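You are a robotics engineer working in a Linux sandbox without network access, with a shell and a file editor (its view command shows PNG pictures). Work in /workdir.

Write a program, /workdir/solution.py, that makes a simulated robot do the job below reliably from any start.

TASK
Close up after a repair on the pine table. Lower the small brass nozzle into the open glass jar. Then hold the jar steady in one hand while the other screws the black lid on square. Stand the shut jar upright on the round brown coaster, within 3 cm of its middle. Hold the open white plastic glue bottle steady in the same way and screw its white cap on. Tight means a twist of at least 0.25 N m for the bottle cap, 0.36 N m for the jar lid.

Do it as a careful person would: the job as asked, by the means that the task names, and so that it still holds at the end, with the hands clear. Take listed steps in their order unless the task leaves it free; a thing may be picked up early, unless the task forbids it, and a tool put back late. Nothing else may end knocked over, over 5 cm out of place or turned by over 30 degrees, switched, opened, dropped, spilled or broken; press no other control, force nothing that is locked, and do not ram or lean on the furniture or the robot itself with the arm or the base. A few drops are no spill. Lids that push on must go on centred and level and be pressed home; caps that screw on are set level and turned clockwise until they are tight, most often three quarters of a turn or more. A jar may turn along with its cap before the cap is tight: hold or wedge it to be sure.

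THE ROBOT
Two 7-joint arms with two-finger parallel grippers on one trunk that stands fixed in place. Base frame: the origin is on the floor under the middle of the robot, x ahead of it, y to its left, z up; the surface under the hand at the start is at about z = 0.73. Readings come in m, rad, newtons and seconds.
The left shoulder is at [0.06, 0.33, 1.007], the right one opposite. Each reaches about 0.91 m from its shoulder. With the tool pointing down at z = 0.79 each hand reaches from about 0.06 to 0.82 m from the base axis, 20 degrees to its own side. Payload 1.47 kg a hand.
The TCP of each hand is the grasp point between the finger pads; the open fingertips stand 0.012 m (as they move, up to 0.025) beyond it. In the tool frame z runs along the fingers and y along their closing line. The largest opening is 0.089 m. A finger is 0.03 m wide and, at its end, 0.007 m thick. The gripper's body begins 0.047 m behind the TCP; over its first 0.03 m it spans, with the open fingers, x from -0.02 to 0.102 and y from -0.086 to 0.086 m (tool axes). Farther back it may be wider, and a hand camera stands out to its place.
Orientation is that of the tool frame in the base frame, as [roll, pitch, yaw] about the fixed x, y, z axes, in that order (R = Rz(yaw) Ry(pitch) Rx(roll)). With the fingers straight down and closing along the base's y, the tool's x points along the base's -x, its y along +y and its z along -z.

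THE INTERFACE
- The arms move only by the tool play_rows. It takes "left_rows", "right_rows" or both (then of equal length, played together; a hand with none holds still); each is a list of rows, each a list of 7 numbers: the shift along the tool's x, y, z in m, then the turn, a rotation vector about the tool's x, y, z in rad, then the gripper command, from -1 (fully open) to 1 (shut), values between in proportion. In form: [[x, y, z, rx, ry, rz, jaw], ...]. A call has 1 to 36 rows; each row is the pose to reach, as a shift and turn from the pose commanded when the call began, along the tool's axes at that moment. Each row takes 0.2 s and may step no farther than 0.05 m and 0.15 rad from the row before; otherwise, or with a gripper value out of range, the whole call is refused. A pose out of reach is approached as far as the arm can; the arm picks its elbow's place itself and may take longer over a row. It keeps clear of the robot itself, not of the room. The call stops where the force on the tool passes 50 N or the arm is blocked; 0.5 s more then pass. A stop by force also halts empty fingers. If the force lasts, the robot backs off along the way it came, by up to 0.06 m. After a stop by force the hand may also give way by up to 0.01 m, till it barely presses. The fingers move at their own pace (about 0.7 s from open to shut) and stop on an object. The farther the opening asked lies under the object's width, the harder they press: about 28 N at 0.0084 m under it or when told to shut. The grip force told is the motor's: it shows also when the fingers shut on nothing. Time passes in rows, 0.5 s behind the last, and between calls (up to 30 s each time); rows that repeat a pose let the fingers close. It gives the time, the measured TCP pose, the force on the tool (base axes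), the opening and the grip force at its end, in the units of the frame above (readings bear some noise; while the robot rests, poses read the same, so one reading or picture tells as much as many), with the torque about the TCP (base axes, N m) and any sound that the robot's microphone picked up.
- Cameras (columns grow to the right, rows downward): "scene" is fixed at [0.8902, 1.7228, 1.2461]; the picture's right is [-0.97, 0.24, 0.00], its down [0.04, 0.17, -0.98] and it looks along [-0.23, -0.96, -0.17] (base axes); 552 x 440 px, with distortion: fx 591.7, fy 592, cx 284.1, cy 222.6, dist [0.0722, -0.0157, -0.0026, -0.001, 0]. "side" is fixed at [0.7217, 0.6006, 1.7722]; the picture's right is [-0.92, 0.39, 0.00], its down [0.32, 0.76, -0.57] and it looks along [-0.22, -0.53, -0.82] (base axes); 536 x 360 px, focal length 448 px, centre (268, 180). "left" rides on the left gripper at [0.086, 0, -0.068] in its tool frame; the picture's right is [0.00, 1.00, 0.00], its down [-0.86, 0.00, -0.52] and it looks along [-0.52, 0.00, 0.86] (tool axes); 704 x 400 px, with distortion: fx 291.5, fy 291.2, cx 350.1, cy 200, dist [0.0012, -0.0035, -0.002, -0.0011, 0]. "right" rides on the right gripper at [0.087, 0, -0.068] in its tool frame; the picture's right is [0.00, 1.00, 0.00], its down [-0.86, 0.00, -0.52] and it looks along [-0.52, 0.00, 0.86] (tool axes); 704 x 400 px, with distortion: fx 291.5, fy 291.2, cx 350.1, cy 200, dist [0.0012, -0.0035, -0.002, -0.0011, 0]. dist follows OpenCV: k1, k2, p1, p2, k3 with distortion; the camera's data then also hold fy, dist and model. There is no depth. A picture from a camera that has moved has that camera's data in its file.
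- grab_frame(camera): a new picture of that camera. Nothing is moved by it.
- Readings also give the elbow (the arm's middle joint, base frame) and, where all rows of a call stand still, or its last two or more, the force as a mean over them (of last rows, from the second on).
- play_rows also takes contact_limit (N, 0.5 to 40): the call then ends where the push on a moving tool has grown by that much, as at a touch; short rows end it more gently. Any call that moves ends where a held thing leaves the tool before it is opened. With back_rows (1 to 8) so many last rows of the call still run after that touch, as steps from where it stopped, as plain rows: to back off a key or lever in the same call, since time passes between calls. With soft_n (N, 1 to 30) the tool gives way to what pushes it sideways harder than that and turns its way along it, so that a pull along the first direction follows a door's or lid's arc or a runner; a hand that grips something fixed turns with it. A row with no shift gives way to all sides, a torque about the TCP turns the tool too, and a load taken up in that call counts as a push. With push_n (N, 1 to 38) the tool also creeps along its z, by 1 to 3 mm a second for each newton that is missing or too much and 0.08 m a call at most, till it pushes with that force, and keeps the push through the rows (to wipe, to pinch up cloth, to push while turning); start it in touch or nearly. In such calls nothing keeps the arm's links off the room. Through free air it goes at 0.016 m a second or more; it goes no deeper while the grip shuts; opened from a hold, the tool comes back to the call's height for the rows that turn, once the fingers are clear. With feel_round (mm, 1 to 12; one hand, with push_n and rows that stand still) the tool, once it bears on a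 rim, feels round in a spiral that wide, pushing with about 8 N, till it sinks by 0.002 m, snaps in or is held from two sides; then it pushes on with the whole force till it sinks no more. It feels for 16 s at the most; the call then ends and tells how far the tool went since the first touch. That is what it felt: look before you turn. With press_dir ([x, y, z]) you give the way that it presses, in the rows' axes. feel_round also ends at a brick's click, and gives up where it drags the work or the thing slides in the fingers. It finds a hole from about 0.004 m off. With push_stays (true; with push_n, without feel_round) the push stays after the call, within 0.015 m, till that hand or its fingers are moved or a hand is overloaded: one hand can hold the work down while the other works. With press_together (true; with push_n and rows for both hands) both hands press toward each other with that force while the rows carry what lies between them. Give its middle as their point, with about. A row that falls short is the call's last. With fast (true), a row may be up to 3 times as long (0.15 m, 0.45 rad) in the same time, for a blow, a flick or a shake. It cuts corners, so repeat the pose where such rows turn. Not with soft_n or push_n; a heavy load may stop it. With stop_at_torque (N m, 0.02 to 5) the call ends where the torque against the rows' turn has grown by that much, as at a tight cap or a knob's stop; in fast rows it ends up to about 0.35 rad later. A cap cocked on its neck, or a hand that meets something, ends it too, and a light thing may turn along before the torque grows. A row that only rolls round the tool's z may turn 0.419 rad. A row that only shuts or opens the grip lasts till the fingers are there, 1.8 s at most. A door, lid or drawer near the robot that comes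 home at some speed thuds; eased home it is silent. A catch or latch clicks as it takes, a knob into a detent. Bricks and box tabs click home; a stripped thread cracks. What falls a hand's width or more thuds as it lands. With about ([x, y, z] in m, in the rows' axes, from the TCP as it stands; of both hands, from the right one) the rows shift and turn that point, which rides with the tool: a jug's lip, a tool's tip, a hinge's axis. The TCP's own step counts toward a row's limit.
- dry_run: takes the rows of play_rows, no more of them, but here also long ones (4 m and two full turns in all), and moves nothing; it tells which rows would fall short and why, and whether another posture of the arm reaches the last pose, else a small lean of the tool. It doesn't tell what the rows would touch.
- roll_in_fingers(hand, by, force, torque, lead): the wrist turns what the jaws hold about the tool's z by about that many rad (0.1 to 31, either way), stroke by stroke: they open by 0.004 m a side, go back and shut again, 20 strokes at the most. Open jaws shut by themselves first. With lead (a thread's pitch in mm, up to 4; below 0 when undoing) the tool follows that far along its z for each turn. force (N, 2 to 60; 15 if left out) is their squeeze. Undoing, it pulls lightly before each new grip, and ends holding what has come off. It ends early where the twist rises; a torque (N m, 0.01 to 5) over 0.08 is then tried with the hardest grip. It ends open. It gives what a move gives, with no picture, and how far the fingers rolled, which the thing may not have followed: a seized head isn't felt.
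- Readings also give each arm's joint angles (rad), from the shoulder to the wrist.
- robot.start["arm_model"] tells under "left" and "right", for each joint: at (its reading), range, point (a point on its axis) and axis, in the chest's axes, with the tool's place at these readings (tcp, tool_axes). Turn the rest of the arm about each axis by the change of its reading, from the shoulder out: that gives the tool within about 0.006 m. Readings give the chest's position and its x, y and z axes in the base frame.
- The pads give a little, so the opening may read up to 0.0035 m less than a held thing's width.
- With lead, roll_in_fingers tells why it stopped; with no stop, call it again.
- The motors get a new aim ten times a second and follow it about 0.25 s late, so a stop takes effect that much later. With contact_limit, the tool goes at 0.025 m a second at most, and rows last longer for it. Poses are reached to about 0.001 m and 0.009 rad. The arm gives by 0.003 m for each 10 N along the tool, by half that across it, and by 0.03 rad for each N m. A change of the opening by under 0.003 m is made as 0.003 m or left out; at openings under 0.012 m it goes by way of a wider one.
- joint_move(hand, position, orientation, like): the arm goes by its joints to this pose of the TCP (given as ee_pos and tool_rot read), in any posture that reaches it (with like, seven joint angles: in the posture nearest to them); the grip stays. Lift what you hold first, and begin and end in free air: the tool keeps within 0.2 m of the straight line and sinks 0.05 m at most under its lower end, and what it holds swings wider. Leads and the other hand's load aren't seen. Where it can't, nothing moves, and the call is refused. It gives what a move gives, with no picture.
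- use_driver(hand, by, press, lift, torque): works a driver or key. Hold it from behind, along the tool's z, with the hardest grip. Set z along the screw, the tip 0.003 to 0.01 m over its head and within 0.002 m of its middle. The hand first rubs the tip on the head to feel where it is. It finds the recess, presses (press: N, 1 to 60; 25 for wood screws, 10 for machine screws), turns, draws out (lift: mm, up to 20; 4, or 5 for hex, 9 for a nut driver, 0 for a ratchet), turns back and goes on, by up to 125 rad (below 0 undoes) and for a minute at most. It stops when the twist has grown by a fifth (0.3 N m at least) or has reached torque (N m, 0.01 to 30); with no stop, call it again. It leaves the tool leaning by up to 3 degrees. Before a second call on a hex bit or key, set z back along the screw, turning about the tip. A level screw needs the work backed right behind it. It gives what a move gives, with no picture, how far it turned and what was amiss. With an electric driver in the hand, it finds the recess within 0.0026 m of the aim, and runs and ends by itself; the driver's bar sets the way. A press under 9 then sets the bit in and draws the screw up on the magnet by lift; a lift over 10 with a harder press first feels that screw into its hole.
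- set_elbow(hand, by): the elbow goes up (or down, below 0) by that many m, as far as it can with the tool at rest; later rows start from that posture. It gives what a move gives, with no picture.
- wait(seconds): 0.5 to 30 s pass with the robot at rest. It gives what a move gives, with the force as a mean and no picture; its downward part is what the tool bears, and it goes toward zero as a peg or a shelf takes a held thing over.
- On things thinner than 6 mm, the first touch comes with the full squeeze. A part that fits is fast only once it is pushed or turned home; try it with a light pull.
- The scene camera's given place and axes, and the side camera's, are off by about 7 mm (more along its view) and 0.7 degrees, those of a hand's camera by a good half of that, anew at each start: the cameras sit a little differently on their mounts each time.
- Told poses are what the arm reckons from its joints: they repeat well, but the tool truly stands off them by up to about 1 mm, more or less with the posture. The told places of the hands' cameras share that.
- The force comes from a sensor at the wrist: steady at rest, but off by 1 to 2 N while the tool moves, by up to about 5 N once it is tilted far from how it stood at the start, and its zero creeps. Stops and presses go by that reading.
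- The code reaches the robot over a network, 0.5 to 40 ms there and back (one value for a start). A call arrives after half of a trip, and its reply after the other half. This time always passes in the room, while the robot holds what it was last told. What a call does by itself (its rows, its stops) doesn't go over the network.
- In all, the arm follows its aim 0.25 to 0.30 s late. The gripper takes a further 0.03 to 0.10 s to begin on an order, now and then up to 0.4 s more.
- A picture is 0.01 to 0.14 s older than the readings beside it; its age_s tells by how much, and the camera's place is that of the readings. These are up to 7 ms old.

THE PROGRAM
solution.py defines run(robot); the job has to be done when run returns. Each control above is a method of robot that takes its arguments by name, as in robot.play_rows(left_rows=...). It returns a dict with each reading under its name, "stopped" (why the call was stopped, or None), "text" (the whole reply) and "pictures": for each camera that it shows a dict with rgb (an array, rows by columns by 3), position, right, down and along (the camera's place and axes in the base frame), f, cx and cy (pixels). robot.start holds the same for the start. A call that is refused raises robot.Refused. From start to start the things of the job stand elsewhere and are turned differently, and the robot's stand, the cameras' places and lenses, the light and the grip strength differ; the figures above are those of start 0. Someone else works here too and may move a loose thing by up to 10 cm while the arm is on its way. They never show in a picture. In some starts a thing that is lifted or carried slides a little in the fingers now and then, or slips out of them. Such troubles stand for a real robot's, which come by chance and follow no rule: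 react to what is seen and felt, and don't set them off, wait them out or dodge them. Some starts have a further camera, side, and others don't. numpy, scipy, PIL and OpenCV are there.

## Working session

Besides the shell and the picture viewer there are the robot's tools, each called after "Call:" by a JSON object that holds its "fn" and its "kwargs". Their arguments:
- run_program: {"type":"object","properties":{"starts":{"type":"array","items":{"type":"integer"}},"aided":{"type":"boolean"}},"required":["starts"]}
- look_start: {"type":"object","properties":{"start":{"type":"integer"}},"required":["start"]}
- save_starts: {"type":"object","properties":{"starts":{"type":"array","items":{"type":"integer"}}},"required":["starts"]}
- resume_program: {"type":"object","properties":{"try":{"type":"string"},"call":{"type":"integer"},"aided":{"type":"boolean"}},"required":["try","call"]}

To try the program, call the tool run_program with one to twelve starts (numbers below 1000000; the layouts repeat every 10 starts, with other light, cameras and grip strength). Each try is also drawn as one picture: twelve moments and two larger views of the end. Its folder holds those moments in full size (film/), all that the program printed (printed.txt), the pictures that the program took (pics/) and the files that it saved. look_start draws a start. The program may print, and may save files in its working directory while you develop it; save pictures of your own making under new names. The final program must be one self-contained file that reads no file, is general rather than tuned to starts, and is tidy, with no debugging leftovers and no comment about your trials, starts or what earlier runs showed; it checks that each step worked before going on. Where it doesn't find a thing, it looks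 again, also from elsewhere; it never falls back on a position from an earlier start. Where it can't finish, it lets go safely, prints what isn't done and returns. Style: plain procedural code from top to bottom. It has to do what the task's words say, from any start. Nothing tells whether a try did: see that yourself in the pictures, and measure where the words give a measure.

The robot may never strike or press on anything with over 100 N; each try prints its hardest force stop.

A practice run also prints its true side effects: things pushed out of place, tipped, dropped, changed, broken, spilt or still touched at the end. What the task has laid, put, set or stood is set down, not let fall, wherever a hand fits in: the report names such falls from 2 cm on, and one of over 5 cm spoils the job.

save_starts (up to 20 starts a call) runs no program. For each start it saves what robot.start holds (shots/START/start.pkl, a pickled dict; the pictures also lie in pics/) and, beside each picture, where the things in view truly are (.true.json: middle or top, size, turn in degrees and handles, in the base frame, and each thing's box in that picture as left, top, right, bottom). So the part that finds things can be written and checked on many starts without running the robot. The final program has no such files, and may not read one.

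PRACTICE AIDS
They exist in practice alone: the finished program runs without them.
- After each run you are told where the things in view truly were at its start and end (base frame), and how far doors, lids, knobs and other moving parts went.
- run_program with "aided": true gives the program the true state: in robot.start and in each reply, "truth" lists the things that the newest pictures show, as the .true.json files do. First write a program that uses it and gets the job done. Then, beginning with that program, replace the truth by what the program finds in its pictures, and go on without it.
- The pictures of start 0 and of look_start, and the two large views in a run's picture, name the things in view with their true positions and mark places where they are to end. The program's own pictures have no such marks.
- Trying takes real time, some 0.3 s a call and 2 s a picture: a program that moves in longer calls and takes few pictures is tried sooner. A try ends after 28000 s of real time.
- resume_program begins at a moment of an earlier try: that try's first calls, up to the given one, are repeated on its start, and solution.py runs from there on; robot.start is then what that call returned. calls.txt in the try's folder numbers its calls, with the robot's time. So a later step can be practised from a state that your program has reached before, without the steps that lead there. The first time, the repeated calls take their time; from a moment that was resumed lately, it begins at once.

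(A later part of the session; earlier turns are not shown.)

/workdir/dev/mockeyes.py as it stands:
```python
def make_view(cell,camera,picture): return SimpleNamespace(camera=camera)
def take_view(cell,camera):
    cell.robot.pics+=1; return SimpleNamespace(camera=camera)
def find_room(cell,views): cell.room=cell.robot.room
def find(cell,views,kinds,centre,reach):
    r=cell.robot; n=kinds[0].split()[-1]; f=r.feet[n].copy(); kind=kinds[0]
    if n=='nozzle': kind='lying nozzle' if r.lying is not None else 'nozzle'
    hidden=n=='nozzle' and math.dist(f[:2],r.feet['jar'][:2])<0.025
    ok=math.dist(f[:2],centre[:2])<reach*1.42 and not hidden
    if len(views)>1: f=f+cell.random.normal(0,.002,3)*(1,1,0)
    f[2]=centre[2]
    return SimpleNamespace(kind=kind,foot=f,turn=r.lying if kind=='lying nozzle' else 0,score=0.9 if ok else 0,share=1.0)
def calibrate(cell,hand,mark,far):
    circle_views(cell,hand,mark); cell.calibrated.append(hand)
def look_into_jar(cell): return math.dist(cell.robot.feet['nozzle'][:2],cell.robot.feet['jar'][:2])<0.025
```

```bash
cd /workdir; cat dev/mock.py; cat dev/log.py; cat dev/l.sh; cat dev/v0.py
```

```text
"""Kinematic mock: python dev/mock.py first last [jitter]"""
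import sys,time,glob,traceback; sys.path.insert(0,'/workdir/dev')
from common import load,truth
for f in sorted(glob.glob('/workdir/src/[1-8]*.py')): exec(compile(open(f).read(),f,'exec'))
exec(compile(open('/workdir/dev/mockeyes.py').read(),'mockeyes','exec'))
np.set_printoptions(precision=3,suppress=True,linewidth=200)
LAP={0:(.705,-.037),1:(.655,-.037),2:(.655,-.037),3:(.605,-.087),4:(.655,-.037),5:(.605,-.037),6:(.655,-.037),7:(.705,-.037),8:(.655,-.037),9:(.705,-.087)}
class Mock:
    class Refused(Exception): pass
    def __init__(s,i,jitter):
        s.start=load(i%20); s.lap=LAP[i%10]; T={**truth(i%10),**truth(i%10+10)}
        s.feet={n:on_table(T[n]['centre']) for n in ('jar','bottle','lid','cap','nozzle','coaster')}
        s.room=make_room_model(on_table([s.lap[0]-0.055,s.lap[1]+0.02]),np.eye(3),on_table(s.lap),np.eye(3))
        rng=np.random.default_rng(i); s.moved=None; s.lying=rng.uniform(0,6.3) if i>=100 else None
        for n in rng.permutation(list(s.feet))[:jitter]:
            for _ in range(200):
                a=rng.uniform(0,6.3); p=s.feet[n]+rng.uniform(.05,.1)*np.array([math.cos(a),math.sin(a),0])
                if footing(s,p)>SHAPES[n][0][0]+0.005 and all(math.dist(p,f)>SHAPES[n][0][0]+SHAPES[m][0][0]+0.02 for m,f in s.feet.items() if m!=n): s.feet[n]=p; s.moved=(s.moved or [])+[(str(n),p[:2])]; break
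        s.arms={h:make_arm(s.start,h) for h in HANDS}; s.q={h:np.array(s.start[h+'_joint angles']) for h in HANDS}
        s.open={h:0.0888 for h in HANDS}; s.grab={h:None for h in HANDS}; s.t=0; s.calls=0; s.pics=0; s.turned={'lid':0,'cap':0}; s.tz={h:0 for h in HANDS}; s.log=[]
    def pose(s,h):
        (p,),(R,),_=forward(s.arms[h],s.q[h]); return p,R
    def reply(s,stopped=None):
        s.calls+=1; r=dict(stopped=stopped,time=s.t)
        for h in HANDS:
            p,R=s.pose(h); r.update({h+'_ee_pos':p.tolist(),h+'_tool_rot':Rotation.from_matrix(R).as_euler('xyz').tolist(),h+'_joint angles':s.q[h].tolist(),h+'_opening':s.open[h],
              h+'_gripper_force':28 if s.grab[h] else 0,h+'_ft_torque':[0,0,s.tz[h]],h+'_contact_force':[0,0,0]})
        return r
    def carry(s,h):
        if s.grab[h]:
            n,off=s.grab[h]; p,R=s.pose(h); new=p+R@off
            if n=='jar':
                for m in ('lid','nozzle'):
                    if math.dist(s.feet[m][:2],s.feet[n][:2])<0.01: s.feet[m]=s.feet[m]+new-s.feet[n]
            s.feet[n]=new
    def floor(s,n):
        f=s.feet[n]; d=lambda m: math.dist(f[:2],s.feet[m][:2])
        if n=='jar' and d('coaster')<0.05: return TABLE+0.008
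        if n=='lid' and d('jar')<0.01: return TABLE+0.089
        if n=='cap' and d('bottle')<0.01: return TABLE+0.129
        return TABLE
    def joint_move(s,hand,position,orientation,like):
        q,ok=inverse(s.arms[hand],np.array(position),Rotation.from_euler('xyz',orientation).as_matrix(),np.array(like))
        s.t+=1+np.abs(q[0]-s.q[hand]).max(); s.q[hand]=q[0]; s.carry(hand); return s.reply()
    def play_rows(s,left_rows=None,right_rows=None,contact_limit=None,stop_at_torque=None,push_n=None,feel_round=None):
        h='left' if left_rows else 'right'; rows=np.array(left_rows or right_rows); p,R=s.pose(h); stopped=None
        d=np.diff(np.vstack([np.zeros(7),rows]),axis=0)
        assert len(rows)<=36 and np.linalg.norm(d[:,:3],axis=1).max()<=0.05 and np.linalg.norm(d[:,3:6],axis=1).max()<=0.15,rows
        s.t+=0.5+max(0.2*len(rows),np.linalg.norm(rows[-1,:3])/0.025 if contact_limit else 0)
        w=(1-rows[-1,6])/2*0.089; row=rows[-1].copy()
        if s.grab[h] and w>s.open[h]:
            n=s.grab[h][0]; s.grab[h]=None; s.tz[h]=0
            if s.feet[n][2]-s.floor(n)>0.003 and n!='nozzle': s.log.append(f'{n} fell')
            s.feet[n][2]=s.floor(n)
        if not s.grab[h]:
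            if w<s.open[h]:
                for n in (('jar','bottle') if abs(R[2,2])<0.8 and p[2]>TABLE+0.05 else ())+('lid','cap','nozzle'):
                    tip=p+R[:,2]*0.01; f=s.feet[n]
                    if math.dist(tip[:2],f[:2])<0.035 and f[2]<tip[2]<f[2]+SHAPES[n][-1][1]+0.022 and w<WIDTHS[n]<s.open[h]: s.grab[h]=(n,(f-p)@R); w=WIDTHS[n]; break
            s.open[h]=w
        if s.grab[h] and s.grab[h][0] in s.turned and row[5]>0.01 and s.floor(s.grab[h][0])>TABLE:
            n=s.grab[h][0]
            if stop_at_torque and s.turned[n]+row[5]>4.6: row[5]=max(0.02,4.6-s.turned[n]); stopped='torque'
            s.turned[n]+=row[5]; s.tz[h]=max(0.04,1.4*(s.turned[n]-4.45))
        goal=p+R@row[:3]
        if s.grab[h] and goal[2]<p[2]:
            n=s.grab[h][0]; sink=s.floor(n)-(s.feet[n][2]+goal[2]-p[2])
            if sink>0: goal[2]+=sink; stopped='contact' if contact_limit else None
        track,good=follow(s.arms[h],s.q[h],goal[None],(R@Rotation.from_rotvec(row[3:6]).as_matrix())[None])
        if not good[0,-1]: s.log.append('follow failed')
        s.q[h]=track[0,-1]; s.carry(h); return s.reply(stopped)
if __name__=='__main__':
    a,b=int(sys.argv[1]),int(sys.argv[2]); jitter=int(sys.argv[3]) if len(sys.argv)>3 else 0
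    _carry=shift
    def shift(cell,name,*x,**k):
        cell.robot.log.append('carry '+name); return _carry(cell,name,*x,**k)
    _screw=screw
    def screw(cell,name,turn):
        R=pose_of(cell,OTHER[turn.hand])[1]
        cell.robot.log.append(f'{name}: {turn.hand} screws, stroke {turn.stroke:.2f}, hold heading {math.degrees(math.atan2(R[1,2],R[0,2])):.0f}'); return _screw(cell,name,turn)
    def print(*a,**k):
        if 'flush' in k: __builtins__.print(*a,**k)
        elif not a[0].startswith('Next'): r.log.append(a[0])
    for i in range(a,b+1):
        r=Mock(i,jitter); t=time.time()
        try: run(r); end='end'
        except Setback as e: end='SETBACK '+str(e)+' @'+' '.join(f.name for f in traceback.extract_tb(e.__traceback__)[2:])
        ok=math.dist(r.feet['jar'][:2],r.feet['coaster'][:2])<0.03 and min(r.turned.values())>4.6 and math.dist(r.feet['nozzle'][:2],r.feet['jar'][:2])<0.02
        print(i,'OK ' if ok else 'BAD',end,f'sim {r.t:.0f}s calls {r.calls} pics {r.pics} cpu {time.time()-t:.0f}s',r.log,r.moved or '',flush=True)


def _wrap():
    import pickle, time
    NAMES={'spray nozzle':'nozzle','jar of fittings':'jar','coaster':'coaster','wood glue bottle':'bottle','bottle cap':'cap','jar lid':'lid'}
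    SHOTS=[]; TRUTH={}; TAG=['']
    g=globals(); depth=[0]
    def tr(r):
        t={NAMES[t['name']]:t for t in r.get('truth',[]) if t['name'] in NAMES}
        for n in t:
            if n in TRUTH and (math.dist(t[n]['centre'],TRUTH[n]['centre'])>0.004 or abs(t[n]['tilt']-TRUTH[n]['tilt'])>4): print('      TRUE',n,TRUTH[n]['centre'],'->',t[n]['centre'],'tilt',t[n]['tilt'])
        TRUTH.update(t); return t
    def told(cell,names):
        out=[]
        for n in names:
            f=cell.things.get(n)
            if f is None: out.append(n+' MISSING'); continue
            e=f' err {((f.foot[:2]-TRUTH[n]["centre"][:2])*1000).round(1)}' if n in TRUTH else ''
            out.append(f'{f.kind} {f.foot.round(4)[:2]} s{f.score:.2f}/{f.share:.1f}{e}')
        return '; '.join(out)
    def take_view(cell,camera):
        r=cell.robot.grab_frame(camera=camera); seen=list(tr(r))
        SHOTS.append(dict(tag=TAG[0],cam=camera,pic=r['pictures'][camera],truth=dict(TRUTH),seen=seen,held=dict(cell.held),loads=dict(cell.loads),error=cell.eyes[camera].error.copy(),room=vars(cell.room),
                          things={n:dict(vars(t)) for n,t in cell.things.items()},state={k:v for k,v in cell.now.items() if k not in('pictures','truth','arm_model','text')}))
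        return make_view(cell,camera,r['pictures'][camera])
    g['take_view']=take_view
    def wrap(name):
        f=g[name]
        def w(cell,*a,**k):
            tag=' '.join(str(x) if isinstance(x,str) else getattr(x,'__name__','') for x in a).strip()
            t=time.process_time(); depth[0]+=1
            if name in('survey','look_at','look_into_jar'): TAG[0]=a[1] if a else name
            before={n:t.foot for n,t in cell.things.items()}
            try:
                r=f(cell,*a,**k)
                return r
            except Setback as e:
                r='!!'; raise
            finally:
                depth[0]-=1; h=next((x for x in a if isinstance(x,str) and x in HANDS),None) or next((x.hand for x in a if hasattr(x,'hand')),None); n=cell.now
                x=locals().get('r'); x=round(float(x),4) if isinstance(x,(float,np.floating)) else x if isinstance(x,(str,bool)) else len(x) if isinstance(x,list) else 'None' if x is None and name=='look_at' else ''
                more=f" p={n[h+'_ee_pos']} F={n[h+'_contact_force']} Tz={n[h+'_ft_torque'][2]} o={n[h+'_opening']} {(n['stopped'] or '')[:70]}" if h else ''
                if name=='look_at': more=f' #{len(SHOTS)-1} '+told(cell,[a[1]]+[m for m in before if m!=a[1] and math.dist(before[m],cell.things[m].foot)>0])
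                if name=='sort_out': more=f' #{len(SHOTS)-1} '+told(cell,kinds_of(cell))
                if name=='calibrate': more=f' {(cell.eyes[h].error*1000).round(1)} '+told(cell,kinds_of(cell))
                if name=='find_room': more=f' table {cell.room.table[0].round(3)[:2]} laptop {cell.room.laptop[0].round(3)[:2]}'
                print(f"[{n['time']:.0f}] {' '*depth[0]}{name} {tag} -> {x} cpu {time.process_time()-t:.1f}{more}")
        w.__name__=name; g[name]=w
    for n in 'find_room survey sort_out look_at look_around calibrate reach grasp take set_down set_on regrip screw back_out touch_down squeeze let_go hold_options shifting_options nozzle_options put_aside fetch_options look_into_jar height_over_seat lift_clear make_room rearrange take_off'.split(): wrap(n)
    p=g['play']
    def play(cell,hand,steps,**o):
        q0=joints_of(cell,hand); r=p(cell,hand,steps,**o); last=np.array(steps[-1],float)
        if abs(last[5])>0.04 or 'push_n' in o:
            print(f"[{r['time']:.0f}]      turn {last[5]:.2f} {o} z={r[hand+'_ee_pos'][2]} yaw={r[hand+'_tool_rot'][2]} F={r[hand+'_contact_force']} T={r[hand+'_ft_torque']} To={r[OTHER[hand]+'_ft_torque'][2]} {(r['stopped'] or '')[:80]}")
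        odd={k:v for k,v in r.items() if 'heard' in k or 'reach' in k or 'short' in k or 'felt' in k or 'feel' in k or 'sound' in k}
        if odd: print('      ',odd)
        if 'feel_round' in o: print('      FEEL',[l for l in r['text'].split(chr(10)) if 'first touch' in l or l.startswith('stopped')])
        return r
    g['play']=play
    nt=g['note']
    def note(cell,reply):
        for l in reply['text'].split(chr(10)):
            if 'leant' in l or 'hardest press' in l: print('   LEANT',reply['time'],l[:200],reply['left_joint angles'],reply['right_joint angles'])
        return nt(cell,reply)
    g['note']=note
    pt=g['pass_through']
    def pass_through(cell,hand,route):
        for q in route:
            q0=joints_of(cell,hand); t=cell.now['time']
            try: ok=pt(cell,hand,[q])
            except Setback: print(f"[{cell.now['time']:.0f}]   JM SETBACK",hand,'to',cell.now[hand+'_ee_pos'],cell.now['stopped'],'from',q0.round(3).tolist(),'to',q.round(3).tolist(),'got',cell.now[hand+'_joint angles']); raise
            if not ok:
                print('   JM FAIL',hand,'from',q0.round(3).tolist(),'to',q.round(3).tolist(),'got',cell.now[hand+'_joint angles'],'other',cell.now[OTHER[hand]+'_joint angles'],'gap',clearance(cell,hand,between(q0,q)).min().round(3)); return False
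            off=np.abs(joints_of(cell,hand)-q).max(); dt=cell.now['time']-t
            print(f"[{cell.now['time']:.0f}]        jm {hand} move {np.abs(q-q0).max():.2f} off {off:.2f} dt {dt:.1f} p={cell.now[hand+'_ee_pos']}",*( ['from',q0.round(3).tolist(),'to',q.round(3).tolist(),'got',cell.now[hand+'_joint angles']] if off>0.1 else []))
        return True
    g['pass_through']=pass_through
    run0=g['run']
    def run(robot):
        import io,sys
        out=sys.stdout; buf=sys.stdout=io.StringIO(); tr(robot.start)
        class Spy:
            def __getattr__(s,k): return getattr(real,k)
            def joint_move(s,**k):
                try: return real.joint_move(**k)
                except real.Refused as e: print('   REFUSED',e); raise
        real=robot; robot=Spy()
        try: run0(robot)
        finally:
            pickle.dump(SHOTS,open('shots.pkl','wb')); sys.stdout=out; open('log.txt','w').write(buf.getvalue())
            print('\n'.join(l[:200] for l in buf.getvalue().split('\n') if l.startswith(('Setback','Not done')) or ' screw ' in l[:16] or ' height_over_seat' in l or 'LEANT' in l))
    g['run']=run
_wrap()
#!/bin/bash
grep -v " jm " /workdir/runs/$1/log.txt | grep -v "${2:-      turn\|let_go\|back_out\|squeeze\|touch_down\|regrip\|reach \|survey }" | cut -c1-${3:-300}
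import sys,time,glob,pickle,os; sys.path.insert(0,'/workdir/dev')
from common import load,truth
for f in sorted(glob.glob('/workdir/src/[1-8]*.py')): exec(compile(open(f).read(),f,'exec'))
np.set_printoptions(precision=4,suppress=True,linewidth=200)
S0=load(0); ARMS={h:make_arm(S0,h) for h in HANDS}; _SH={}
def shots(run):
    if run not in _SH: _SH[run]=pickle.load(open(glob.glob('/workdir/runs/'+(run.replace('s','_start') if 's' in run else run+'_*')+'/shots.pkl')[0],'rb'))
    return _SH[run]
def case(tag):
    run,k=tag.split(':')[:2]; s=shots(run)[int(k)]
    cell=SimpleNamespace(now=s['state'],arms=ARMS,loads=s['loads'],eyes={h:SimpleNamespace(error=s['error']) for h in HANDS},room=SimpleNamespace(**s['room']),things={n:SimpleNamespace(**t) for n,t in s['things'].items()})
    return cell,make_view(cell,s['cam'],s['pic']),s
def sheet(t,n,sc=1):
    t=list(t)
    while len(t)%n: t.append(t[0]*0)
    im=np.vstack([np.hstack(t[k:k+n]) for k in range(0,len(t),n)]); cv2.imwrite('/workdir/dev/a.png',cv2.resize(im,None,fx=sc,fy=sc,interpolation=cv2.INTER_AREA))
def show(tags,n=4,size=400,kind=None,zoom=1,gamma=0.7,reach=0.016):
    t=[]
    for tag in tags:
        cell,v,s=case(tag); name=(tag.split(':')+[s['tag']])[2]; kd=kind or (cell.things[name].kind if name in cell.things else name)
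        c=on_table(s['truth'][name]['centre']) if name in s['truth'] else cell.things[name].foot
        if name in cell.things: c[2]=cell.things[name].foot[2]
        f=find(cell,[v],[kd],c,reach); v=uncluttered(v,kd)
        top=f.foot+{'bottle':.11}.get(name,level_of(kd))*UP; u,w,z=pixels(v,top); h=291/z*{'coaster':.09,'nozzle':.035,'cap':.035,'bottle':.06}.get(name,.05)/zoom; H=size/2; sc=H/h
        lens=np.array([[v.focal[0],0,v.middle[0]],[0,v.focal[1],v.middle[1]],[0,0,1]]); rgb=cv2.undistort(s['pic']['rgb'],lens,np.array(s['pic']['dist'],float))[:,:,::-1].copy()
        rgb=((rgb/255.)**gamma*255).astype('u1'); m=np.isnan(v.planes[0]); rgb[m]=rgb[m]//2+(40,0,40)
        im=cv2.warpAffine(rgb,np.array([[sc,0,H-sc*u],[0,sc,H-sc*w]]),(size,size),flags=cv2.INTER_CUBIC)
        for part in EDGES[kd]:
            p,_=outline(part,f.turn,f.foot+part.points.mean(0)-v.place)
            for a,b,d in zip(*pixels(v,f.foot+p)): cv2.circle(im,(int(round(H+sc*(a-u))),int(round(H+sc*(b-w)))),1,(0,255,0),-1)
        cv2.putText(im,f'{tag} {f.score:.2f} {f.share:.2f} {((f.foot-c)[:2]*1000).round(1)}',(4,14),0,.45,(0,255,255),1); t.append(im)
    sheet(t,n)
if __name__=='__main__' and len(sys.argv)>1: exec(sys.argv[1])
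```

```bash
cd /workdir; ls dev; ls runs; ls runs/026_start17; cat runs/026_start17/printed.txt | head -50; cat /tmp/body.py
```

```text
a.png
aid.py
b.png
c1.py
c2.py
c3.py
c4.py
common.py
dbg.py
dl.py
e1.py
e2.py
ed.py
k.py
kin0.py
l.sh
lib0.py
log.py
mkexp.py
mock.py
mockeyes.py
overlay.py
roommodel.py
sheet.py
sheet_left.png
sheet_right.png
sheet_scene.png
sheet_side.png
src_022
src_before_rework
study.py
t1.py
t2.py
t3.py
t4.py
t5.py
tools.py
v0.py
v1.py
v10.py
v11.py
v12.py
v13.py
v2.py
v3.py
v4.py
v5.py
v6.py
v7.py
v8.py
v9.py
x1.py
x2.py
zoom.py
002_start0
003_start0
004_start0
005_start0
006_start0
007_start0
008_start0
009_start0
010_start1
011_start1
012_start2
013_start3
014_start4
014_start5
014_start7
014_start9
015_start4
016_start4
017_start4
018_start4
019_start4
020_start4
021_start4
022_start0
022_start1
022_start4
022_start5
022_start6
022_start8
023_start6
024_start10
024_start11
024_start12
024_start13
024_start14
024_start15
024_start16
024_start17
024_start18
024_start19
025_start17
026_start17
calls.txt
film
film.png
log.txt
pics
printed.txt
shots.pkl
solution.py
Setback set on [0.4198, -0.2272, 0.8455] [-3.4, -0.7, 8.3] 0.0551 [([0.42, -0.227, 0.835], 1, [0.827, 0.844])] 
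[307] height_over_seat lid -> 0.0002 cpu 0.0 p=[0.4197, -0.2269, 0.8419] F=[-0.1, 0.0, -0.4] Tz=0.0 o=0.0661 
Setback height 0.00015531173725369385
Setback felt [0.4197, -0.2269, 0.8419] [-0.1, 0.0, -0.4] 0.0661 [([0.419, -0.228, 0.827], 0, [0.819, 0.835])] 
[349] screw jar ->  cpu 0.1 p=[0.418, -0.2274, 0.8419] F=[-0.3, -0.3, -0.3] Tz=0.5 o=0.0559 
Setback tight [0.418, -0.2274, 0.8419] [-0.3, -0.3, -0.3] 0.0559 [([0.419, -0.227, 0.824], 0, [0.817, 0.832])] 
Setback turned {'jar': np.float64(4.5249902257313535)}
[363] height_over_seat lid -> -0.0027 cpu 0.0 p=[0.4199, -0.2262, 0.8435] F=[-0.1, -0.1, -0.4] Tz=0.01 o=0.0661 
Setback height -0.00274468826274632
Setback felt [0.4199, -0.2262, 0.8435] [-0.1, -0.1, -0.4] 0.0661 [([0.42, -0.227, 0.824], 0, [0.817, 0.832])] 
Setback off [0.4199, -0.2274, 0.9184] [-0.2, -0.1, -0.5] 0.0555 [([0.42, -0.227, 0.903], 0, [0.896, 0.911])] 
def run(robot):
    cell=resumed_cell(robot,(0.653,-0.019),(0.707,-0.039))
    h='right'; cell.grips[h]=0.0; cell.held[h]='lid'
    def tell(tag):
        r=robot.grab_frame(camera=h); r2=robot.grab_frame(camera='left')
        t={x['name']:x for x in r2.get('truth',[])+r.get('truth',[])}
        n=cell.now
        print('Setback',tag,n[h+'_ee_pos'],n[h+'_contact_force'],n[h+'_opening'],[(t[k]['centre'],t[k]['tilt'],t[k]['foot_top_z']) for k in ('jar lid',) if k in t],(n.get('stopped') or '')[:20])
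    here,tool=pose_of(cell,h)
    cell.things['jar']=SimpleNamespace(kind='jar',foot=on_table((0.4192,-0.2275)),turn=0)
    stop=np.array([0.4192,-0.2275,0.8426])
    turn=SimpleNamespace(hand=h,frame=tool,stops=stop+np.array([0,.015,.075])[:,None]*UP,stroke=1.72)
    slide_to(cell,h,turn.stops[1],tool,contact_limit=8); settle(cell,h,turn.stops[1],tool)
    set_on(cell,'jar',turn); tell('set on')
    print('Setback height',height_over_seat(cell,'lid',turn)); tell('felt')
    screw(cell,'jar',turn); tell('tight'); print('Setback turned',cell.shut)
    print('Setback height',height_over_seat(cell,'lid',turn)); tell('felt')
    take_off(cell,'jar',turn); tell('off')
```

```bash
cd /workdir; for r in 022_start0 022_start1 022_start4 022_start5 022_start6 022_start8 024_start1{0,1,2,3,4,5,6,7,8,9}; do echo "== $r"; grep -B4 " set_on " runs/$r/log.txt | grep "touch_down\|FEEL\|set_on\|turn " | cut -c1-230 | head -14; done
```

```text
== 022_start0
[198]  touch_down left -> 0.0004 cpu 0.0 p=[0.4468, 0.0366, 0.843] F=[-0.2, 0.9, 0.0] Tz=-0.01 o=0.0552 stopped in row 10 (left hand): the force on the tool changed by as muc
[198] set_on jar ->  cpu 0.0 p=[0.4468, 0.0366, 0.843] F=[-0.2, 0.9, 0.0] Tz=-0.01 o=0.0552 stopped in row 10 (left hand): the force on the tool changed by as muc
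[431]  touch_down left -> 0.0104 cpu 0.0 p=[0.654, 0.2187, 0.8956] F=[0.4, -0.1, 0.0] Tz=-0.02 o=0.0364 stopped in row 4 (left hand): the force on the tool changed by as much
[433]      turn 0.00 {'push_n': 8} z=0.8955 yaw=1.054 F=[-1.4, 0.4, 7.8] T=[0.15, 0.1, 0.0] To=0.06 
[440]      turn 0.00 {'push_n': 6, 'feel_round': 6} z=0.8861 yaw=1.049 F=[0.0, -0.3, -0.2] T=[0.05, 0.04, -0.02] To=-0.06 stopped in row 8 (left hand): it sank and bears again, or is held from two sides
      FEEL ['the left tool went since the first touch: [0.0013, 0.0022, -0.0093]', 'stopped in row 8 (left hand): it sank and bears again, or is held from two sides; the commanded pose is now the measured one']
[440] set_on bottle ->  cpu 0.0 p=[0.6555, 0.2211, 0.8861] F=[0.0, -0.3, -0.2] Tz=-0.02 o=0.0364 stopped in row 8 (left hand): it sank and bears again, or is held from
== 022_start1
[202]  touch_down left -> 0.0097 cpu 0.0 p=[0.4021, -0.0321, 0.8523] F=[0.0, 0.2, 0.7] Tz=0.0 o=0.056 stopped in row 3 (left hand): the force on the tool changed by as much
[204]      turn 0.00 {'push_n': 8} z=0.8522 yaw=3.138 F=[-0.4, 0.9, 7.8] T=[0.19, -0.01, 0.02] To=-0.11 
[208]      turn 0.00 {'push_n': 6, 'feel_round': 6} z=0.8438 yaw=3.138 F=[0.9, 0.1, 0.7] T=[0.01, 0.01, 0.0] To=-0.04 stopped in row 8 (left hand): it sank and bears again, or is held from two sides
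      FEEL ['the left tool went since the first touch: [-0.0006, 0.0017, -0.0082]', 'stopped in row 8 (left hand): it sank and bears again, or is held from two sides; the commanded pose is now the measured one']
[208] set_on jar ->  cpu 0.0 p=[0.4015, -0.0308, 0.8438] F=[0.9, 0.1, 0.7] Tz=0.0 o=0.056 stopped in row 8 (left hand): it sank and bears again, or is held from
[528]  touch_down left -> -0.0008 cpu 0.0 p=[0.5914, 0.2287, 0.8844] F=[1.1, 0.4, -3.9] Tz=0.06 o=0.0364 stopped in row 9 (left hand): the force on the tool changed by as much
[528] set_on bottle ->  cpu 0.0 p=[0.5914, 0.2287, 0.8844] F=[1.1, 0.4, -3.9] Tz=0.06 o=0.0364 stopped in row 9 (left hand): the force on the tool changed by as much
== 022_start4
[243]  touch_down right -> 0.0036 cpu 0.0 p=[0.4413, -0.2117, 0.8462] F=[-0.5, 0.3, -0.1] Tz=0.0 o=0.0553 stopped in row 3 (right hand): the force on the tool changed by as muc
[243] set_on jar ->  cpu 0.0 p=[0.4413, -0.2117, 0.8462] F=[-0.5, 0.3, -0.1] Tz=0.0 o=0.0553 stopped in row 3 (right hand): the force on the tool changed by as muc
[1336]  touch_down right -> 0.0094 cpu 0.0 p=[0.2694, 0.1313, 0.8946] F=[-0.7, -0.3, 0.3] Tz=0.01 o=0.036 stopped in row 3 (right hand): the force on the tool changed by as muc
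[1338]      turn 0.00 {'push_n': 8} z=0.8945 yaw=1.574 F=[-1.4, -2.6, 8.7] T=[0.08, 0.1, 0.04] To=0.17 
[1342]      turn 0.00 {'push_n': 6, 'feel_round': 6} z=0.8853 yaw=1.567 F=[-1.4, -0.3, -0.1] T=[0.11, -0.02, 0.01] To=0.15 stopped in row 8 (right hand): it sank and bears again, or is held from two side
      FEEL ['the right tool went since the first touch: [-0.0006, 0.0011, -0.0094]', 'stopped in row 8 (right hand): it sank and bears again, or is held from two sides; the commanded pose is now the measured one']
[1342] set_on bottle ->  cpu 0.0 p=[0.269, 0.1336, 0.8853] F=[-1.4, -0.3, -0.1] Tz=0.01 o=0.036 stopped in row 8 (right hand): it sank and bears again, or is held fro
== 022_start5
[200]  touch_down left -> 0.0023 cpu 0.0 p=[0.3749, -0.0637, 0.8449] F=[0.3, 0.2, 1.2] Tz=0.0 o=0.0549 stopped in row 3 (left hand): the force on the tool changed by as much
[200] set_on jar ->  cpu 0.0 p=[0.3749, -0.0637, 0.8449] F=[0.3, 0.2, 1.2] Tz=0.0 o=0.0549 stopped in row 3 (left hand): the force on the tool changed by as much
[443]  touch_down left -> 0.0076 cpu 0.0 p=[0.3948, 0.2349, 0.8928] F=[0.4, 0.5, 0.7] Tz=0.0 o=0.0364 stopped in row 3 (left hand): the force on the tool changed by as much
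[445]      turn 0.00 {'push_n': 8} z=0.8928 yaw=-0.785 F=[-0.2, 1.5, 7.0] T=[-0.18, 0.1, -0.02] To=0.0 
[449]      turn 0.00 {'push_n': 6, 'feel_round': 6} z=0.8832 yaw=-0.787 F=[1.7, 1.0, 0.9] T=[-0.18, 0.07, 0.0] To=0.01 stopped in row 8 (left hand): it sank and bears again, or is held from two sides
      FEEL ['the left tool went since the first touch: [-0.0001, -0.0011, -0.0095]', 'stopped in row 8 (left hand): it sank and bears again, or is held from two sides; the commanded pose is now the measured one']
[449] set_on bottle ->  cpu 0.0 p=[0.3949, 0.2332, 0.8832] F=[1.7, 1.0, 0.9] Tz=0.0 o=0.0364 stopped in row 8 (left hand): it sank and bears again, or is held from
== 022_start6
[207]  touch_down left -> 0.0095 cpu 0.0 p=[0.4361, -0.1219, 0.8521] F=[-0.2, -0.1, 0.4] Tz=0.02 o=0.0547 stopped in row 3 (left hand): the force on the tool changed by as much
[209]      turn 0.00 {'push_n': 8} z=0.852 yaw=0.525 F=[-2.1, 1.3, 8.3] T=[0.23, 0.09, 0.03] To=-0.03 
[213]      turn 0.00 {'push_n': 6, 'feel_round': 6} z=0.8433 yaw=0.518 F=[-0.1, -0.3, 0.1] T=[0.03, -0.02, 0.02] To=0.07 stopped in row 8 (left hand): it sank and bears again, or is held from two sides
      FEEL ['the left tool went since the first touch: [0.0002, 0.0021, -0.0085]', 'stopped in row 8 (left hand): it sank and bears again, or is held from two sides; the commanded pose is now the measured one']
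[213] set_on jar ->  cpu 0.0 p=[0.4369, -0.1204, 0.8433] F=[-0.1, -0.3, 0.1] Tz=0.02 o=0.0547 stopped in row 8 (left hand): it sank and bears again, or is held from
[500]  touch_down left -> -0.0001 cpu 0.0 p=[0.4147, 0.1839, 0.8851] F=[0.6, 0.0, 0.7] Tz=0.01 o=0.0364 stopped in row 7 (left hand): the force on the tool changed by as much
[500] set_on bottle ->  cpu 0.0 p=[0.4147, 0.1839, 0.8851] F=[0.6, 0.0, 0.7] Tz=0.01 o=0.0364 stopped in row 7 (left hand): the force on the tool changed by as much
== 022_start8
[314]  touch_down right -> 0.001 cpu 0.0 p=[0.4614, -0.2117, 0.8436] F=[0.3, 0.7, -0.4] Tz=0.02 o=0.0561 stopped in row 7 (right hand): the force on the tool changed by as muc
[314] set_on jar ->  cpu 0.0 p=[0.4614, -0.2117, 0.8436] F=[0.3, 0.7, -0.4] Tz=0.02 o=0.0561 stopped in row 7 (right hand): the force on the tool changed by as muc
== 024_start10
[242]  touch_down left -> 0.0085 cpu 0.0 p=[0.4447, 0.034, 0.8511] F=[0.1, -0.3, 0.4] Tz=-0.01 o=0.0556 stopped in row 3 (left hand): the force on the tool changed by as much
[244]      turn 0.00 {'push_n': 8} z=0.8508 yaw=2.094 F=[-1.1, 0.5, 9.6] T=[0.16, 0.11, 0.0] To=-0.3 
[250]      turn 0.00 {'push_n': 6, 'feel_round': 6} z=0.8495 yaw=2.073 F=[0.0, -0.2, -0.3] T=[0.03, 0.01, 0.0] To=-0.27 stopped in row 8 (left hand): it sank and bears again, or is held from two sides
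      FEEL ['the left tool went since the first touch: [0.0015, 0.0032, -0.0013]', 'stopped in row 8 (left hand): it sank and bears again, or is held from two sides; the commanded pose is now the measured one']
[250] set_on jar -> !! cpu 0.0 p=[0.4476, 0.0362, 0.8495] F=[0.0, -0.2, -0.3] Tz=0.0 o=0.0556 stopped in row 8 (left hand): it sank and bears again, or is held from
[374]  touch_down left -> 0.0088 cpu 0.0 p=[0.4453, 0.0334, 0.8514] F=[0.1, -0.6, 0.6] Tz=0.0 o=0.0553 stopped in row 3 (left hand): the force on the tool changed by as much
[376]      turn 0.00 {'push_n': 8} z=0.8513 yaw=2.878 F=[-1.3, -0.1, 8.4] T=[0.19, 0.09, 0.03] To=-0.37 
[380]      turn 0.00 {'push_n': 6, 'feel_round': 6} z=0.8428 yaw=2.874 F=[1.2, -0.1, 0.0] T=[0.08, 0.03, 0.0] To=-0.26 stopped in row 8 (left hand): it sank and bears again, or is held from two sides
      FEEL ['the left tool went since the first touch: [-0.0015, 0.0009, -0.0083]', 'stopped in row 8 (left hand): it sank and bears again, or is held from two sides; the commanded pose is now the measured one']
[380] set_on jar ->  cpu 0.0 p=[0.4441, 0.0345, 0.8428] F=[1.2, -0.1, 0.0] Tz=0.0 o=0.0553 stopped in row 8 (left hand): it sank and bears again, or is held from
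[610]  touch_down left -> 0.0058 cpu 0.0 p=[0.6531, 0.2212, 0.891] F=[0.0, 0.1, 0.4] Tz=-0.01 o=0.0364 stopped in row 3 (left hand): the force on the tool changed by as much
[613]      turn 0.00 {'push_n': 8} z=0.8911 yaw=-0.784 F=[-2.1, -0.4, 8.1] T=[-0.09, 0.1, -0.03] To=0.01 
[617]      turn 0.00 {'push_n': 6, 'feel_round': 6} z=0.8815 yaw=-0.777 F=[0.7, -1.0, 0.4] T=[-0.03, 0.03, -0.01] To=0.08 stopped in row 8 (left hand): it sank and bears again, or is held from two sides
      FEEL ['the left tool went since the first touch: [0.0001, -0.0014, -0.0094]', 'stopped in row 8 (left hand): it sank and bears again, or is held from two sides; the commanded pose is now the measured one']
== 024_start11
[198]  touch_down left -> 0.0087 cpu 0.0 p=[0.4023, -0.0333, 0.8513] F=[-0.3, 0.2, 0.1] Tz=0.01 o=0.056 stopped in row 3 (left hand): the force on the tool changed by as much
[200]      turn 0.00 {'push_n': 8} z=0.8512 yaw=3.141 F=[-2.9, 2.2, 7.7] T=[0.28, 0.08, -0.01] To=0.23 
[204]      turn 0.00 {'push_n': 6, 'feel_round': 6} z=0.843 yaw=-3.138 F=[-0.5, 0.0, 0.2] T=[0.01, -0.1, 0.03] To=0.18 stopped in row 8 (left hand): it sank and bears again, or is held from two sides
      FEEL ['the left tool went since the first touch: [-0.0012, 0.0025, -0.0081]', 'stopped in row 8 (left hand): it sank and bears again, or is held from two sides; the commanded pose is now the measured one']
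[204] set_on jar ->  cpu 0.0 p=[0.4011, -0.031, 0.843] F=[-0.5, 0.0, 0.2] Tz=0.03 o=0.056 stopped in row 8 (left hand): it sank and bears again, or is held from
[429]  touch_down left -> 0.009 cpu 0.0 p=[0.5918, 0.2291, 0.8942] F=[-0.5, 0.1, 0.1] Tz=0.0 o=0.0364 stopped in row 3 (left hand): the force on the tool changed by as much
[431]      turn 0.00 {'push_n': 8} z=0.8942 yaw=0.264 F=[-2.0, 0.0, 8.8] T=[0.11, 0.05, 0.03] To=-0.14 
[437]      turn 0.00 {'push_n': 6, 'feel_round': 6} z=0.8847 yaw=0.256 F=[-0.1, -0.8, 0.4] T=[0.01, -0.06, -0.01] To=-0.11 stopped in row 8 (left hand): it sank and bears again, or is held from two sides
      FEEL ['the left tool went since the first touch: [0.0003, 0.003, -0.0095]', 'stopped in row 8 (left hand): it sank and bears again, or is held from two sides; the commanded pose is now the measured one']
[437] set_on bottle ->  cpu 0.0 p=[0.5932, 0.232, 0.8847] F=[-0.1, -0.8, 0.4] Tz=-0.01 o=0.0368 stopped in row 8 (left hand): it sank and bears again, or is held from
== 024_start12
[187]  touch_down left -> 0.0096 cpu 0.0 p=[0.348, -0.0525, 0.8522] F=[-0.3, -0.3, 0.1] Tz=0.01 o=0.0555 stopped in row 3 (left hand): the force on the tool changed by as much
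[190]      turn 0.00 {'push_n': 8} z=0.844 yaw=-2.622 F=[-1.8, 1.0, 5.1] T=[0.14, 0.03, 0.03] To=0.22 
[190] set_on jar ->  cpu 0.0 p=[0.3483, -0.053, 0.844] F=[-1.8, 1.0, 5.1] Tz=0.03 o=0.0555 
[418]  touch_down right -> -0.0006 cpu 0.0 p=[0.4121, 0.2193, 0.8846] F=[-0.5, -0.2, 0.6] Tz=0.01 o=0.0369 stopped in row 10 (right hand): the force on the tool changed by as mu
[418] set_on bottle ->  cpu 0.0 p=[0.4121, 0.2193, 0.8846] F=[-0.5, -0.2, 0.6] Tz=0.01 o=0.0369 stopped in row 10 (right hand): the force on the tool changed by as mu
== 024_start13
[188]  touch_down right -> 0.0002 cpu 0.0 p=[0.3755, -0.1433, 0.8428] F=[0.2, -0.2, 1.0] Tz=0.0 o=0.0561 stopped in row 8 (right hand): the force on the tool changed by as muc
[188] set_on jar ->  cpu 0.0 p=[0.3755, -0.1433, 0.8428] F=[0.2, -0.2, 1.0] Tz=0.0 o=0.0561 stopped in row 8 (right hand): the force on the tool changed by as muc
[394]  touch_down right -> 0.0004 cpu 0.0 p=[0.3441, 0.2187, 0.8856] F=[-0.7, 2.2, 1.0] Tz=0.01 o=0.0363 stopped in row 7 (right hand): the force on the tool changed by as muc
[394] set_on bottle ->  cpu 0.0 p=[0.3441, 0.2187, 0.8856] F=[-0.7, 2.2, 1.0] Tz=0.01 o=0.0363 stopped in row 7 (right hand): the force on the tool changed by as muc
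== 024_start14
[195]  touch_down right -> 0.0096 cpu 0.0 p=[0.4382, -0.211, 0.8522] F=[0.1, -0.4, 1.4] Tz=0.01 o=0.0556 stopped in row 3 (right hand): the force on the tool changed by as muc
[198]      turn 0.00 {'push_n': 8} z=0.8514 yaw=-1.309 F=[-1.7, -0.2, 7.9] T=[-0.05, -0.21, -0.02] To=0.22 
[209]      turn 0.00 {'push_n': 6, 'feel_round': 6} z=0.844 yaw=-1.3 F=[0.4, 0.6, -0.8] T=[0.03, 0.01, 0.01] To=0.19 stopped in row 8 (right hand): it sank and bears again, or is held from two side
      FEEL ['the right tool went since the first touch: [0.002, -0.0009, -0.0075]', 'stopped in row 8 (right hand): it sank and bears again, or is held from two sides; the commanded pose is now the measured one']
[209] set_on jar ->  cpu 0.0 p=[0.441, -0.2117, 0.844] F=[0.4, 0.6, -0.8] Tz=0.01 o=0.0556 stopped in row 8 (right hand): it sank and bears again, or is held fro
[528]  touch_down left -> -0.0003 cpu 0.0 p=[0.267, 0.1299, 0.8849] F=[-0.6, 0.2, 0.2] Tz=0.01 o=0.0368 stopped in row 10 (left hand): the force on the tool changed by as muc
[528] set_on bottle ->  cpu 0.0 p=[0.267, 0.1299, 0.8849] F=[-0.6, 0.2, 0.2] Tz=0.01 o=0.0368 stopped in row 10 (left hand): the force on the tool changed by as muc
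== 024_start15
[185]  touch_down left -> 0.0008 cpu 0.0 p=[0.3727, -0.0657, 0.8434] F=[0.2, 0.3, 0.2] Tz=-0.01 o=0.056 stopped in row 7 (left hand): the force on the tool changed by as much
[185] set_on jar ->  cpu 0.0 p=[0.3727, -0.0657, 0.8434] F=[0.2, 0.3, 0.2] Tz=-0.01 o=0.056 stopped in row 7 (left hand): the force on the tool changed by as much
[412]  touch_down left -> 0.0087 cpu 0.0 p=[0.3942, 0.2344, 0.8939] F=[-0.1, 0.1, 0.8] Tz=-0.01 o=0.0368 stopped in row 3 (left hand): the force on the tool changed by as much
[415]      turn 0.00 {'push_n': 8} z=0.8935 yaw=-0.785 F=[-1.5, -0.2, 7.1] T=[-0.12, -0.04, -0.02] To=-0.07 
[419]      turn 0.00 {'push_n': 6, 'feel_round': 6} z=0.8845 yaw=-0.786 F=[-1.3, 0.5, 1.0] T=[-0.04, -0.01, 0.0] To=-0.06 stopped in row 8 (left hand): it sank and bears again, or is held from two sides
      FEEL ['the left tool went since the first touch: [-0.0006, -0.0019, -0.0093]', 'stopped in row 8 (left hand): it sank and bears again, or is held from two sides; the commanded pose is now the measured one']
[419] set_on bottle ->  cpu 0.0 p=[0.3938, 0.2326, 0.8845] F=[-1.3, 0.5, 1.0] Tz=0.0 o=0.0368 stopped in row 8 (left hand): it sank and bears again, or is held from
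== 024_start16
[198]  touch_down left -> 0.0008 cpu 0.0 p=[0.4372, -0.1204, 0.8434] F=[-0.2, -0.6, 0.5] Tz=-0.01 o=0.0551 stopped in row 7 (left hand): the force on the tool changed by as much
[198] set_on jar ->  cpu 0.0 p=[0.4372, -0.1204, 0.8434] F=[-0.2, -0.6, 0.5] Tz=-0.01 o=0.0551 stopped in row 7 (left hand): the force on the tool changed by as much
[417]  touch_down left -> 0.0087 cpu 0.0 p=[0.4159, 0.1817, 0.8939] F=[0.0, 0.1, 0.7] Tz=0.0 o=0.0363 stopped in row 3 (left hand): the force on the tool changed by as much
[419]      turn 0.00 {'push_n': 8} z=0.8939 yaw=1.042 F=[-1.6, 0.5, 7.7] T=[0.06, 0.16, 0.01] To=0.24 
[426]      turn 0.00 {'push_n': 6, 'feel_round': 6} z=0.8846 yaw=1.039 F=[-0.2, 0.1, 0.7] T=[0.02, 0.05, 0.01] To=0.2 stopped in row 8 (left hand): it sank and bears again, or is held from two sides
      FEEL ['the left tool went since the first touch: [-0.0017, 0.003, -0.0093]', 'stopped in row 8 (left hand): it sank and bears again, or is held from two sides; the commanded pose is now the measured one']
[426] set_on bottle ->  cpu 0.0 p=[0.4148, 0.1843, 0.8846] F=[-0.2, 0.1, 0.7] Tz=0.01 o=0.0363 stopped in row 8 (left hand): it sank and bears again, or is held from
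== 024_start17
[294]  touch_down right -> -0.0029 cpu 0.0 p=[0.4189, -0.2273, 0.8397] F=[-0.3, 0.1, 1.3] Tz=0.0 o=0.0547 
[294] set_on jar ->  cpu 0.0 p=[0.4189, -0.2273, 0.8397] F=[-0.3, 0.1, 1.3] Tz=0.0 o=0.0547 
== 024_start18
[314]  touch_down right -> 0.0081 cpu 0.0 p=[0.4596, -0.2085, 0.8507] F=[0.7, -0.2, 0.1] Tz=0.0 o=0.0552 stopped in row 3 (right hand): the force on the tool changed by as muc
[316]      turn 0.00 {'push_n': 8} z=0.8423 yaw=-0.789 F=[-1.7, -1.7, 8.5] T=[0.03, 0.18, 0.0] To=0.11 
[316] set_on jar ->  cpu 0.0 p=[0.4601, -0.209, 0.8423] F=[-1.7, -1.7, 8.5] Tz=0.0 o=0.0552 
[530]  touch_down left -> 0.0092 cpu 0.0 p=[0.271, 0.1005, 0.8944] F=[0.0, -0.2, 0.1] Tz=0.01 o=0.0364 stopped in row 3 (left hand): the force on the tool changed by as much
[532]      turn 0.00 {'push_n': 8} z=0.8944 yaw=0.524 F=[-2.5, 2.2, 8.3] T=[0.21, 0.16, 0.01] To=-0.17 
[539]      turn 0.00 {'push_n': 6, 'feel_round': 6} z=0.885 yaw=0.525 F=[-0.2, -0.8, 0.3] T=[0.03, -0.02, 0.02] To=-0.11 stopped in row 8 (left hand): it sank and bears again, or is held from two sides
      FEEL ['the left tool went since the first touch: [-0.0004, 0.0033, -0.0092]', 'stopped in row 8 (left hand): it sank and bears again, or is held from two sides; the commanded pose is now the measured one']
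[539] set_on bottle ->  cpu 0.0 p=[0.2711, 0.1034, 0.885] F=[-0.2, -0.8, 0.3] Tz=0.02 o=0.0364 stopped in row 8 (left hand): it sank and bears again, or is held from
== 024_start19
[330]  touch_down right -> 0.0013 cpu 0.0 p=[0.3329, -0.2725, 0.8439] F=[-1.1, -0.5, -0.2] Tz=0.0 o=0.0562 stopped in row 3 (right hand): the force on the tool changed by as muc
[330] set_on jar ->  cpu 0.0 p=[0.3329, -0.2725, 0.8439] F=[-1.1, -0.5, -0.2] Tz=0.0 o=0.0562 stopped in row 3 (right hand): the force on the tool changed by as muc
[546]  touch_down left -> -0.0042 cpu 0.0 p=[0.5103, 0.2329, 0.881] F=[0.9, 1.1, -0.2] Tz=0.02 o=0.0363 
[546] set_on bottle ->  cpu 0.0 p=[0.5103, 0.2329, 0.881] F=[0.9, 1.1, -0.2] Tz=0.02 o=0.0363 
```

```bash
cd /workdir; cat dev/mockeyes.py; cat dev/mkexp.py; cat dev/ed.py; diff <(sed -n '/^def set_on/,/^def roll_rows/p' runs/024_start17/solution.py) <(sed -n '/^def set_on/,/^def roll_rows/p' src/7_task.py)
```

```text
def make_view(cell,camera,picture): return SimpleNamespace(camera=camera)
def take_view(cell,camera):
    cell.robot.pics+=1; return SimpleNamespace(camera=camera)
def find_room(cell,views): cell.room=cell.robot.room
def find(cell,views,kinds,centre,reach):
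    r=cell.robot; n=kinds[0].split()[-1]; f=r.feet[n].copy(); kind=kinds[0]
    if n=='nozzle': kind='lying nozzle' if r.lying is not None else 'nozzle'
    hidden=n=='nozzle' and math.dist(f[:2],r.feet['jar'][:2])<0.025
    ok=math.dist(f[:2],centre[:2])<reach*1.42 and not hidden
    if len(views)>1: f=f+cell.random.normal(0,.002,3)*(1,1,0)
    f[2]=centre[2]
    return SimpleNamespace(kind=kind,foot=f,turn=r.lying if kind=='lying nozzle' else 0,score=0.9 if ok else 0,share=1.0)
def calibrate(cell,hand,mark,far):
    circle_views(cell,hand,mark); cell.calibrated.append(hand)
def look_into_jar(cell): return math.dist(cell.robot.feet['nozzle'][:2],cell.robot.feet['jar'][:2])<0.025
"""python dev/mkexp.py body.py : solution.py = src + log + a cell for resumed tries + body"""
import sys,glob,pickle
sys.path.insert(0,'/workdir/dev')
from common import load
S=load(0)
keep={k:S[k] for k in ('arm_model','chest position','left_joint angles','right_joint angles')}
src=''.join(open(f).read() for f in sorted(glob.glob('/workdir/src/[1-8]*.py')))
src+=f'''

START0={keep!r}
def resumed_cell(robot,table,laptop,errors=None):
    now=dict(robot.start); robot.start.update({{k:v for k,v in START0.items()}})
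    cell=SimpleNamespace(robot=robot,now=now,random=np.random.default_rng(1),arms={{h:make_arm(START0,h) for h in HANDS}},
        grips={{h:0.0 if now[h+'_gripper_force']>10 else now[h+'_opening'] for h in HANDS}},loads=dict.fromkeys(HANDS,NO_LOAD),held=dict.fromkeys(HANDS),parked=dict.fromkeys(HANDS),
        calibrated=list(HANDS),things={{}},done=set(),shut={{}},levels={{}})
    cell.steps=[1]
    cell.eyes={{h:SimpleNamespace(place=np.array([.086,0,-.068]),view=np.array([-.516,0,.857]),error=np.array(errors[h])/1000 if errors else np.zeros(6)) for h in HANDS}}
    cell.room=make_room_model(on_table(table),np.eye(3),on_table(laptop),np.eye(3))
    return cell
'''
open('/workdir/solution.py','w').write(src+open(sys.argv[1]).read()+open('/workdir/dev/log.py').read())
def sub(path, pairs):
    s=open(path).read()
    for a,b in pairs:
        assert s.count(a)==1,(path,a,s.count(a))
        s=s.replace(a,b)
    open(path,'w').write(s)
def block(path,start,end,new):
    s=open(path).read(); i=s.index(start); j=s.index(end,i) if end else len(s)
    open(path,'w').write(s[:i]+new+s[j:])
2,11c2,27
<     """Lowers the closure over the neck; where it lands on the rim, presses lightly and then feels for the neck."""
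<     hand, vessel = turn.hand, VESSELS[name]
<     above = touch_down(cell, hand, turn.stops[0], turn.frame, 0.004)
<     for press in ({"push_n": 8}, {"push_n": 6, "feel_round": 6}):
<         if above > 0.004:
<             play(cell, hand, np.zeros((8, 6)), **press)
<             above = pose_of(cell, hand)[0][2] - turn.stops[0][2]
<     if above > 0.006:
<         raise Setback(f"the {vessel.closure} stayed {above:.3f} m above its seat")
<     turn.stops[:, :2] = pose_of(cell, hand)[0][:2]
---
>     """Lowers the closure until it bears and presses lightly; where it isn't at its seat then, feels for the neck."""
>     hand, seat = turn.hand, turn.stops[0]
>     touch_down(cell, hand, seat, turn.frame, 0.009)
>     play(cell, hand, np.zeros((8, 6)), push_n=8)
>     if not -0.002 < pose_of(cell, hand)[0][2] - seat[2] < 0.003:
>         play(cell, hand, np.zeros((8, 6)), push_n=6, feel_round=6)
>     here = pose_of(cell, hand)[0]
>     if here[2] > seat[2] + 0.006:
>         raise Setback(f"the {VESSELS[name].closure} stayed {here[2] - seat[2]:.3f} m above its seat")
>     turn.stops[:, :2] = here[:2]
>     cell.things[name].kind, cell.shut[name] = "shut " + name, 0.0
> 
> 
> def height_over_seat(cell, closure, turn):
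>     """Lets go of the closure and touches its top with shut fingers, since it may have slid while it was held."""
>     hand, width = turn.hand, WIDTHS[closure]
>     top = turn.stops[0] + (SHAPES[closure][0][1] - PINCH_HEIGHTS[closure] + fingertip(0) - fingertip(width)) * UP
>     let_go(cell, hand, width + 0.01)
>     slide(cell, hand, top + 0.016 * UP, turn.frame)
>     set_grip(cell, hand, 0.0)
>     height = touch_down(cell, hand, top, turn.frame, 0.004)
>     slide(cell, hand, top + (height + 0.005) * UP, turn.frame)
>     set_grip(cell, hand, width + 0.01)
>     if touch_down(cell, hand, turn.stops[0], turn.frame) > 0.004:
>         raise Setback(f"the {hand} hand met something on its way round the {closure}")
>     return height
```

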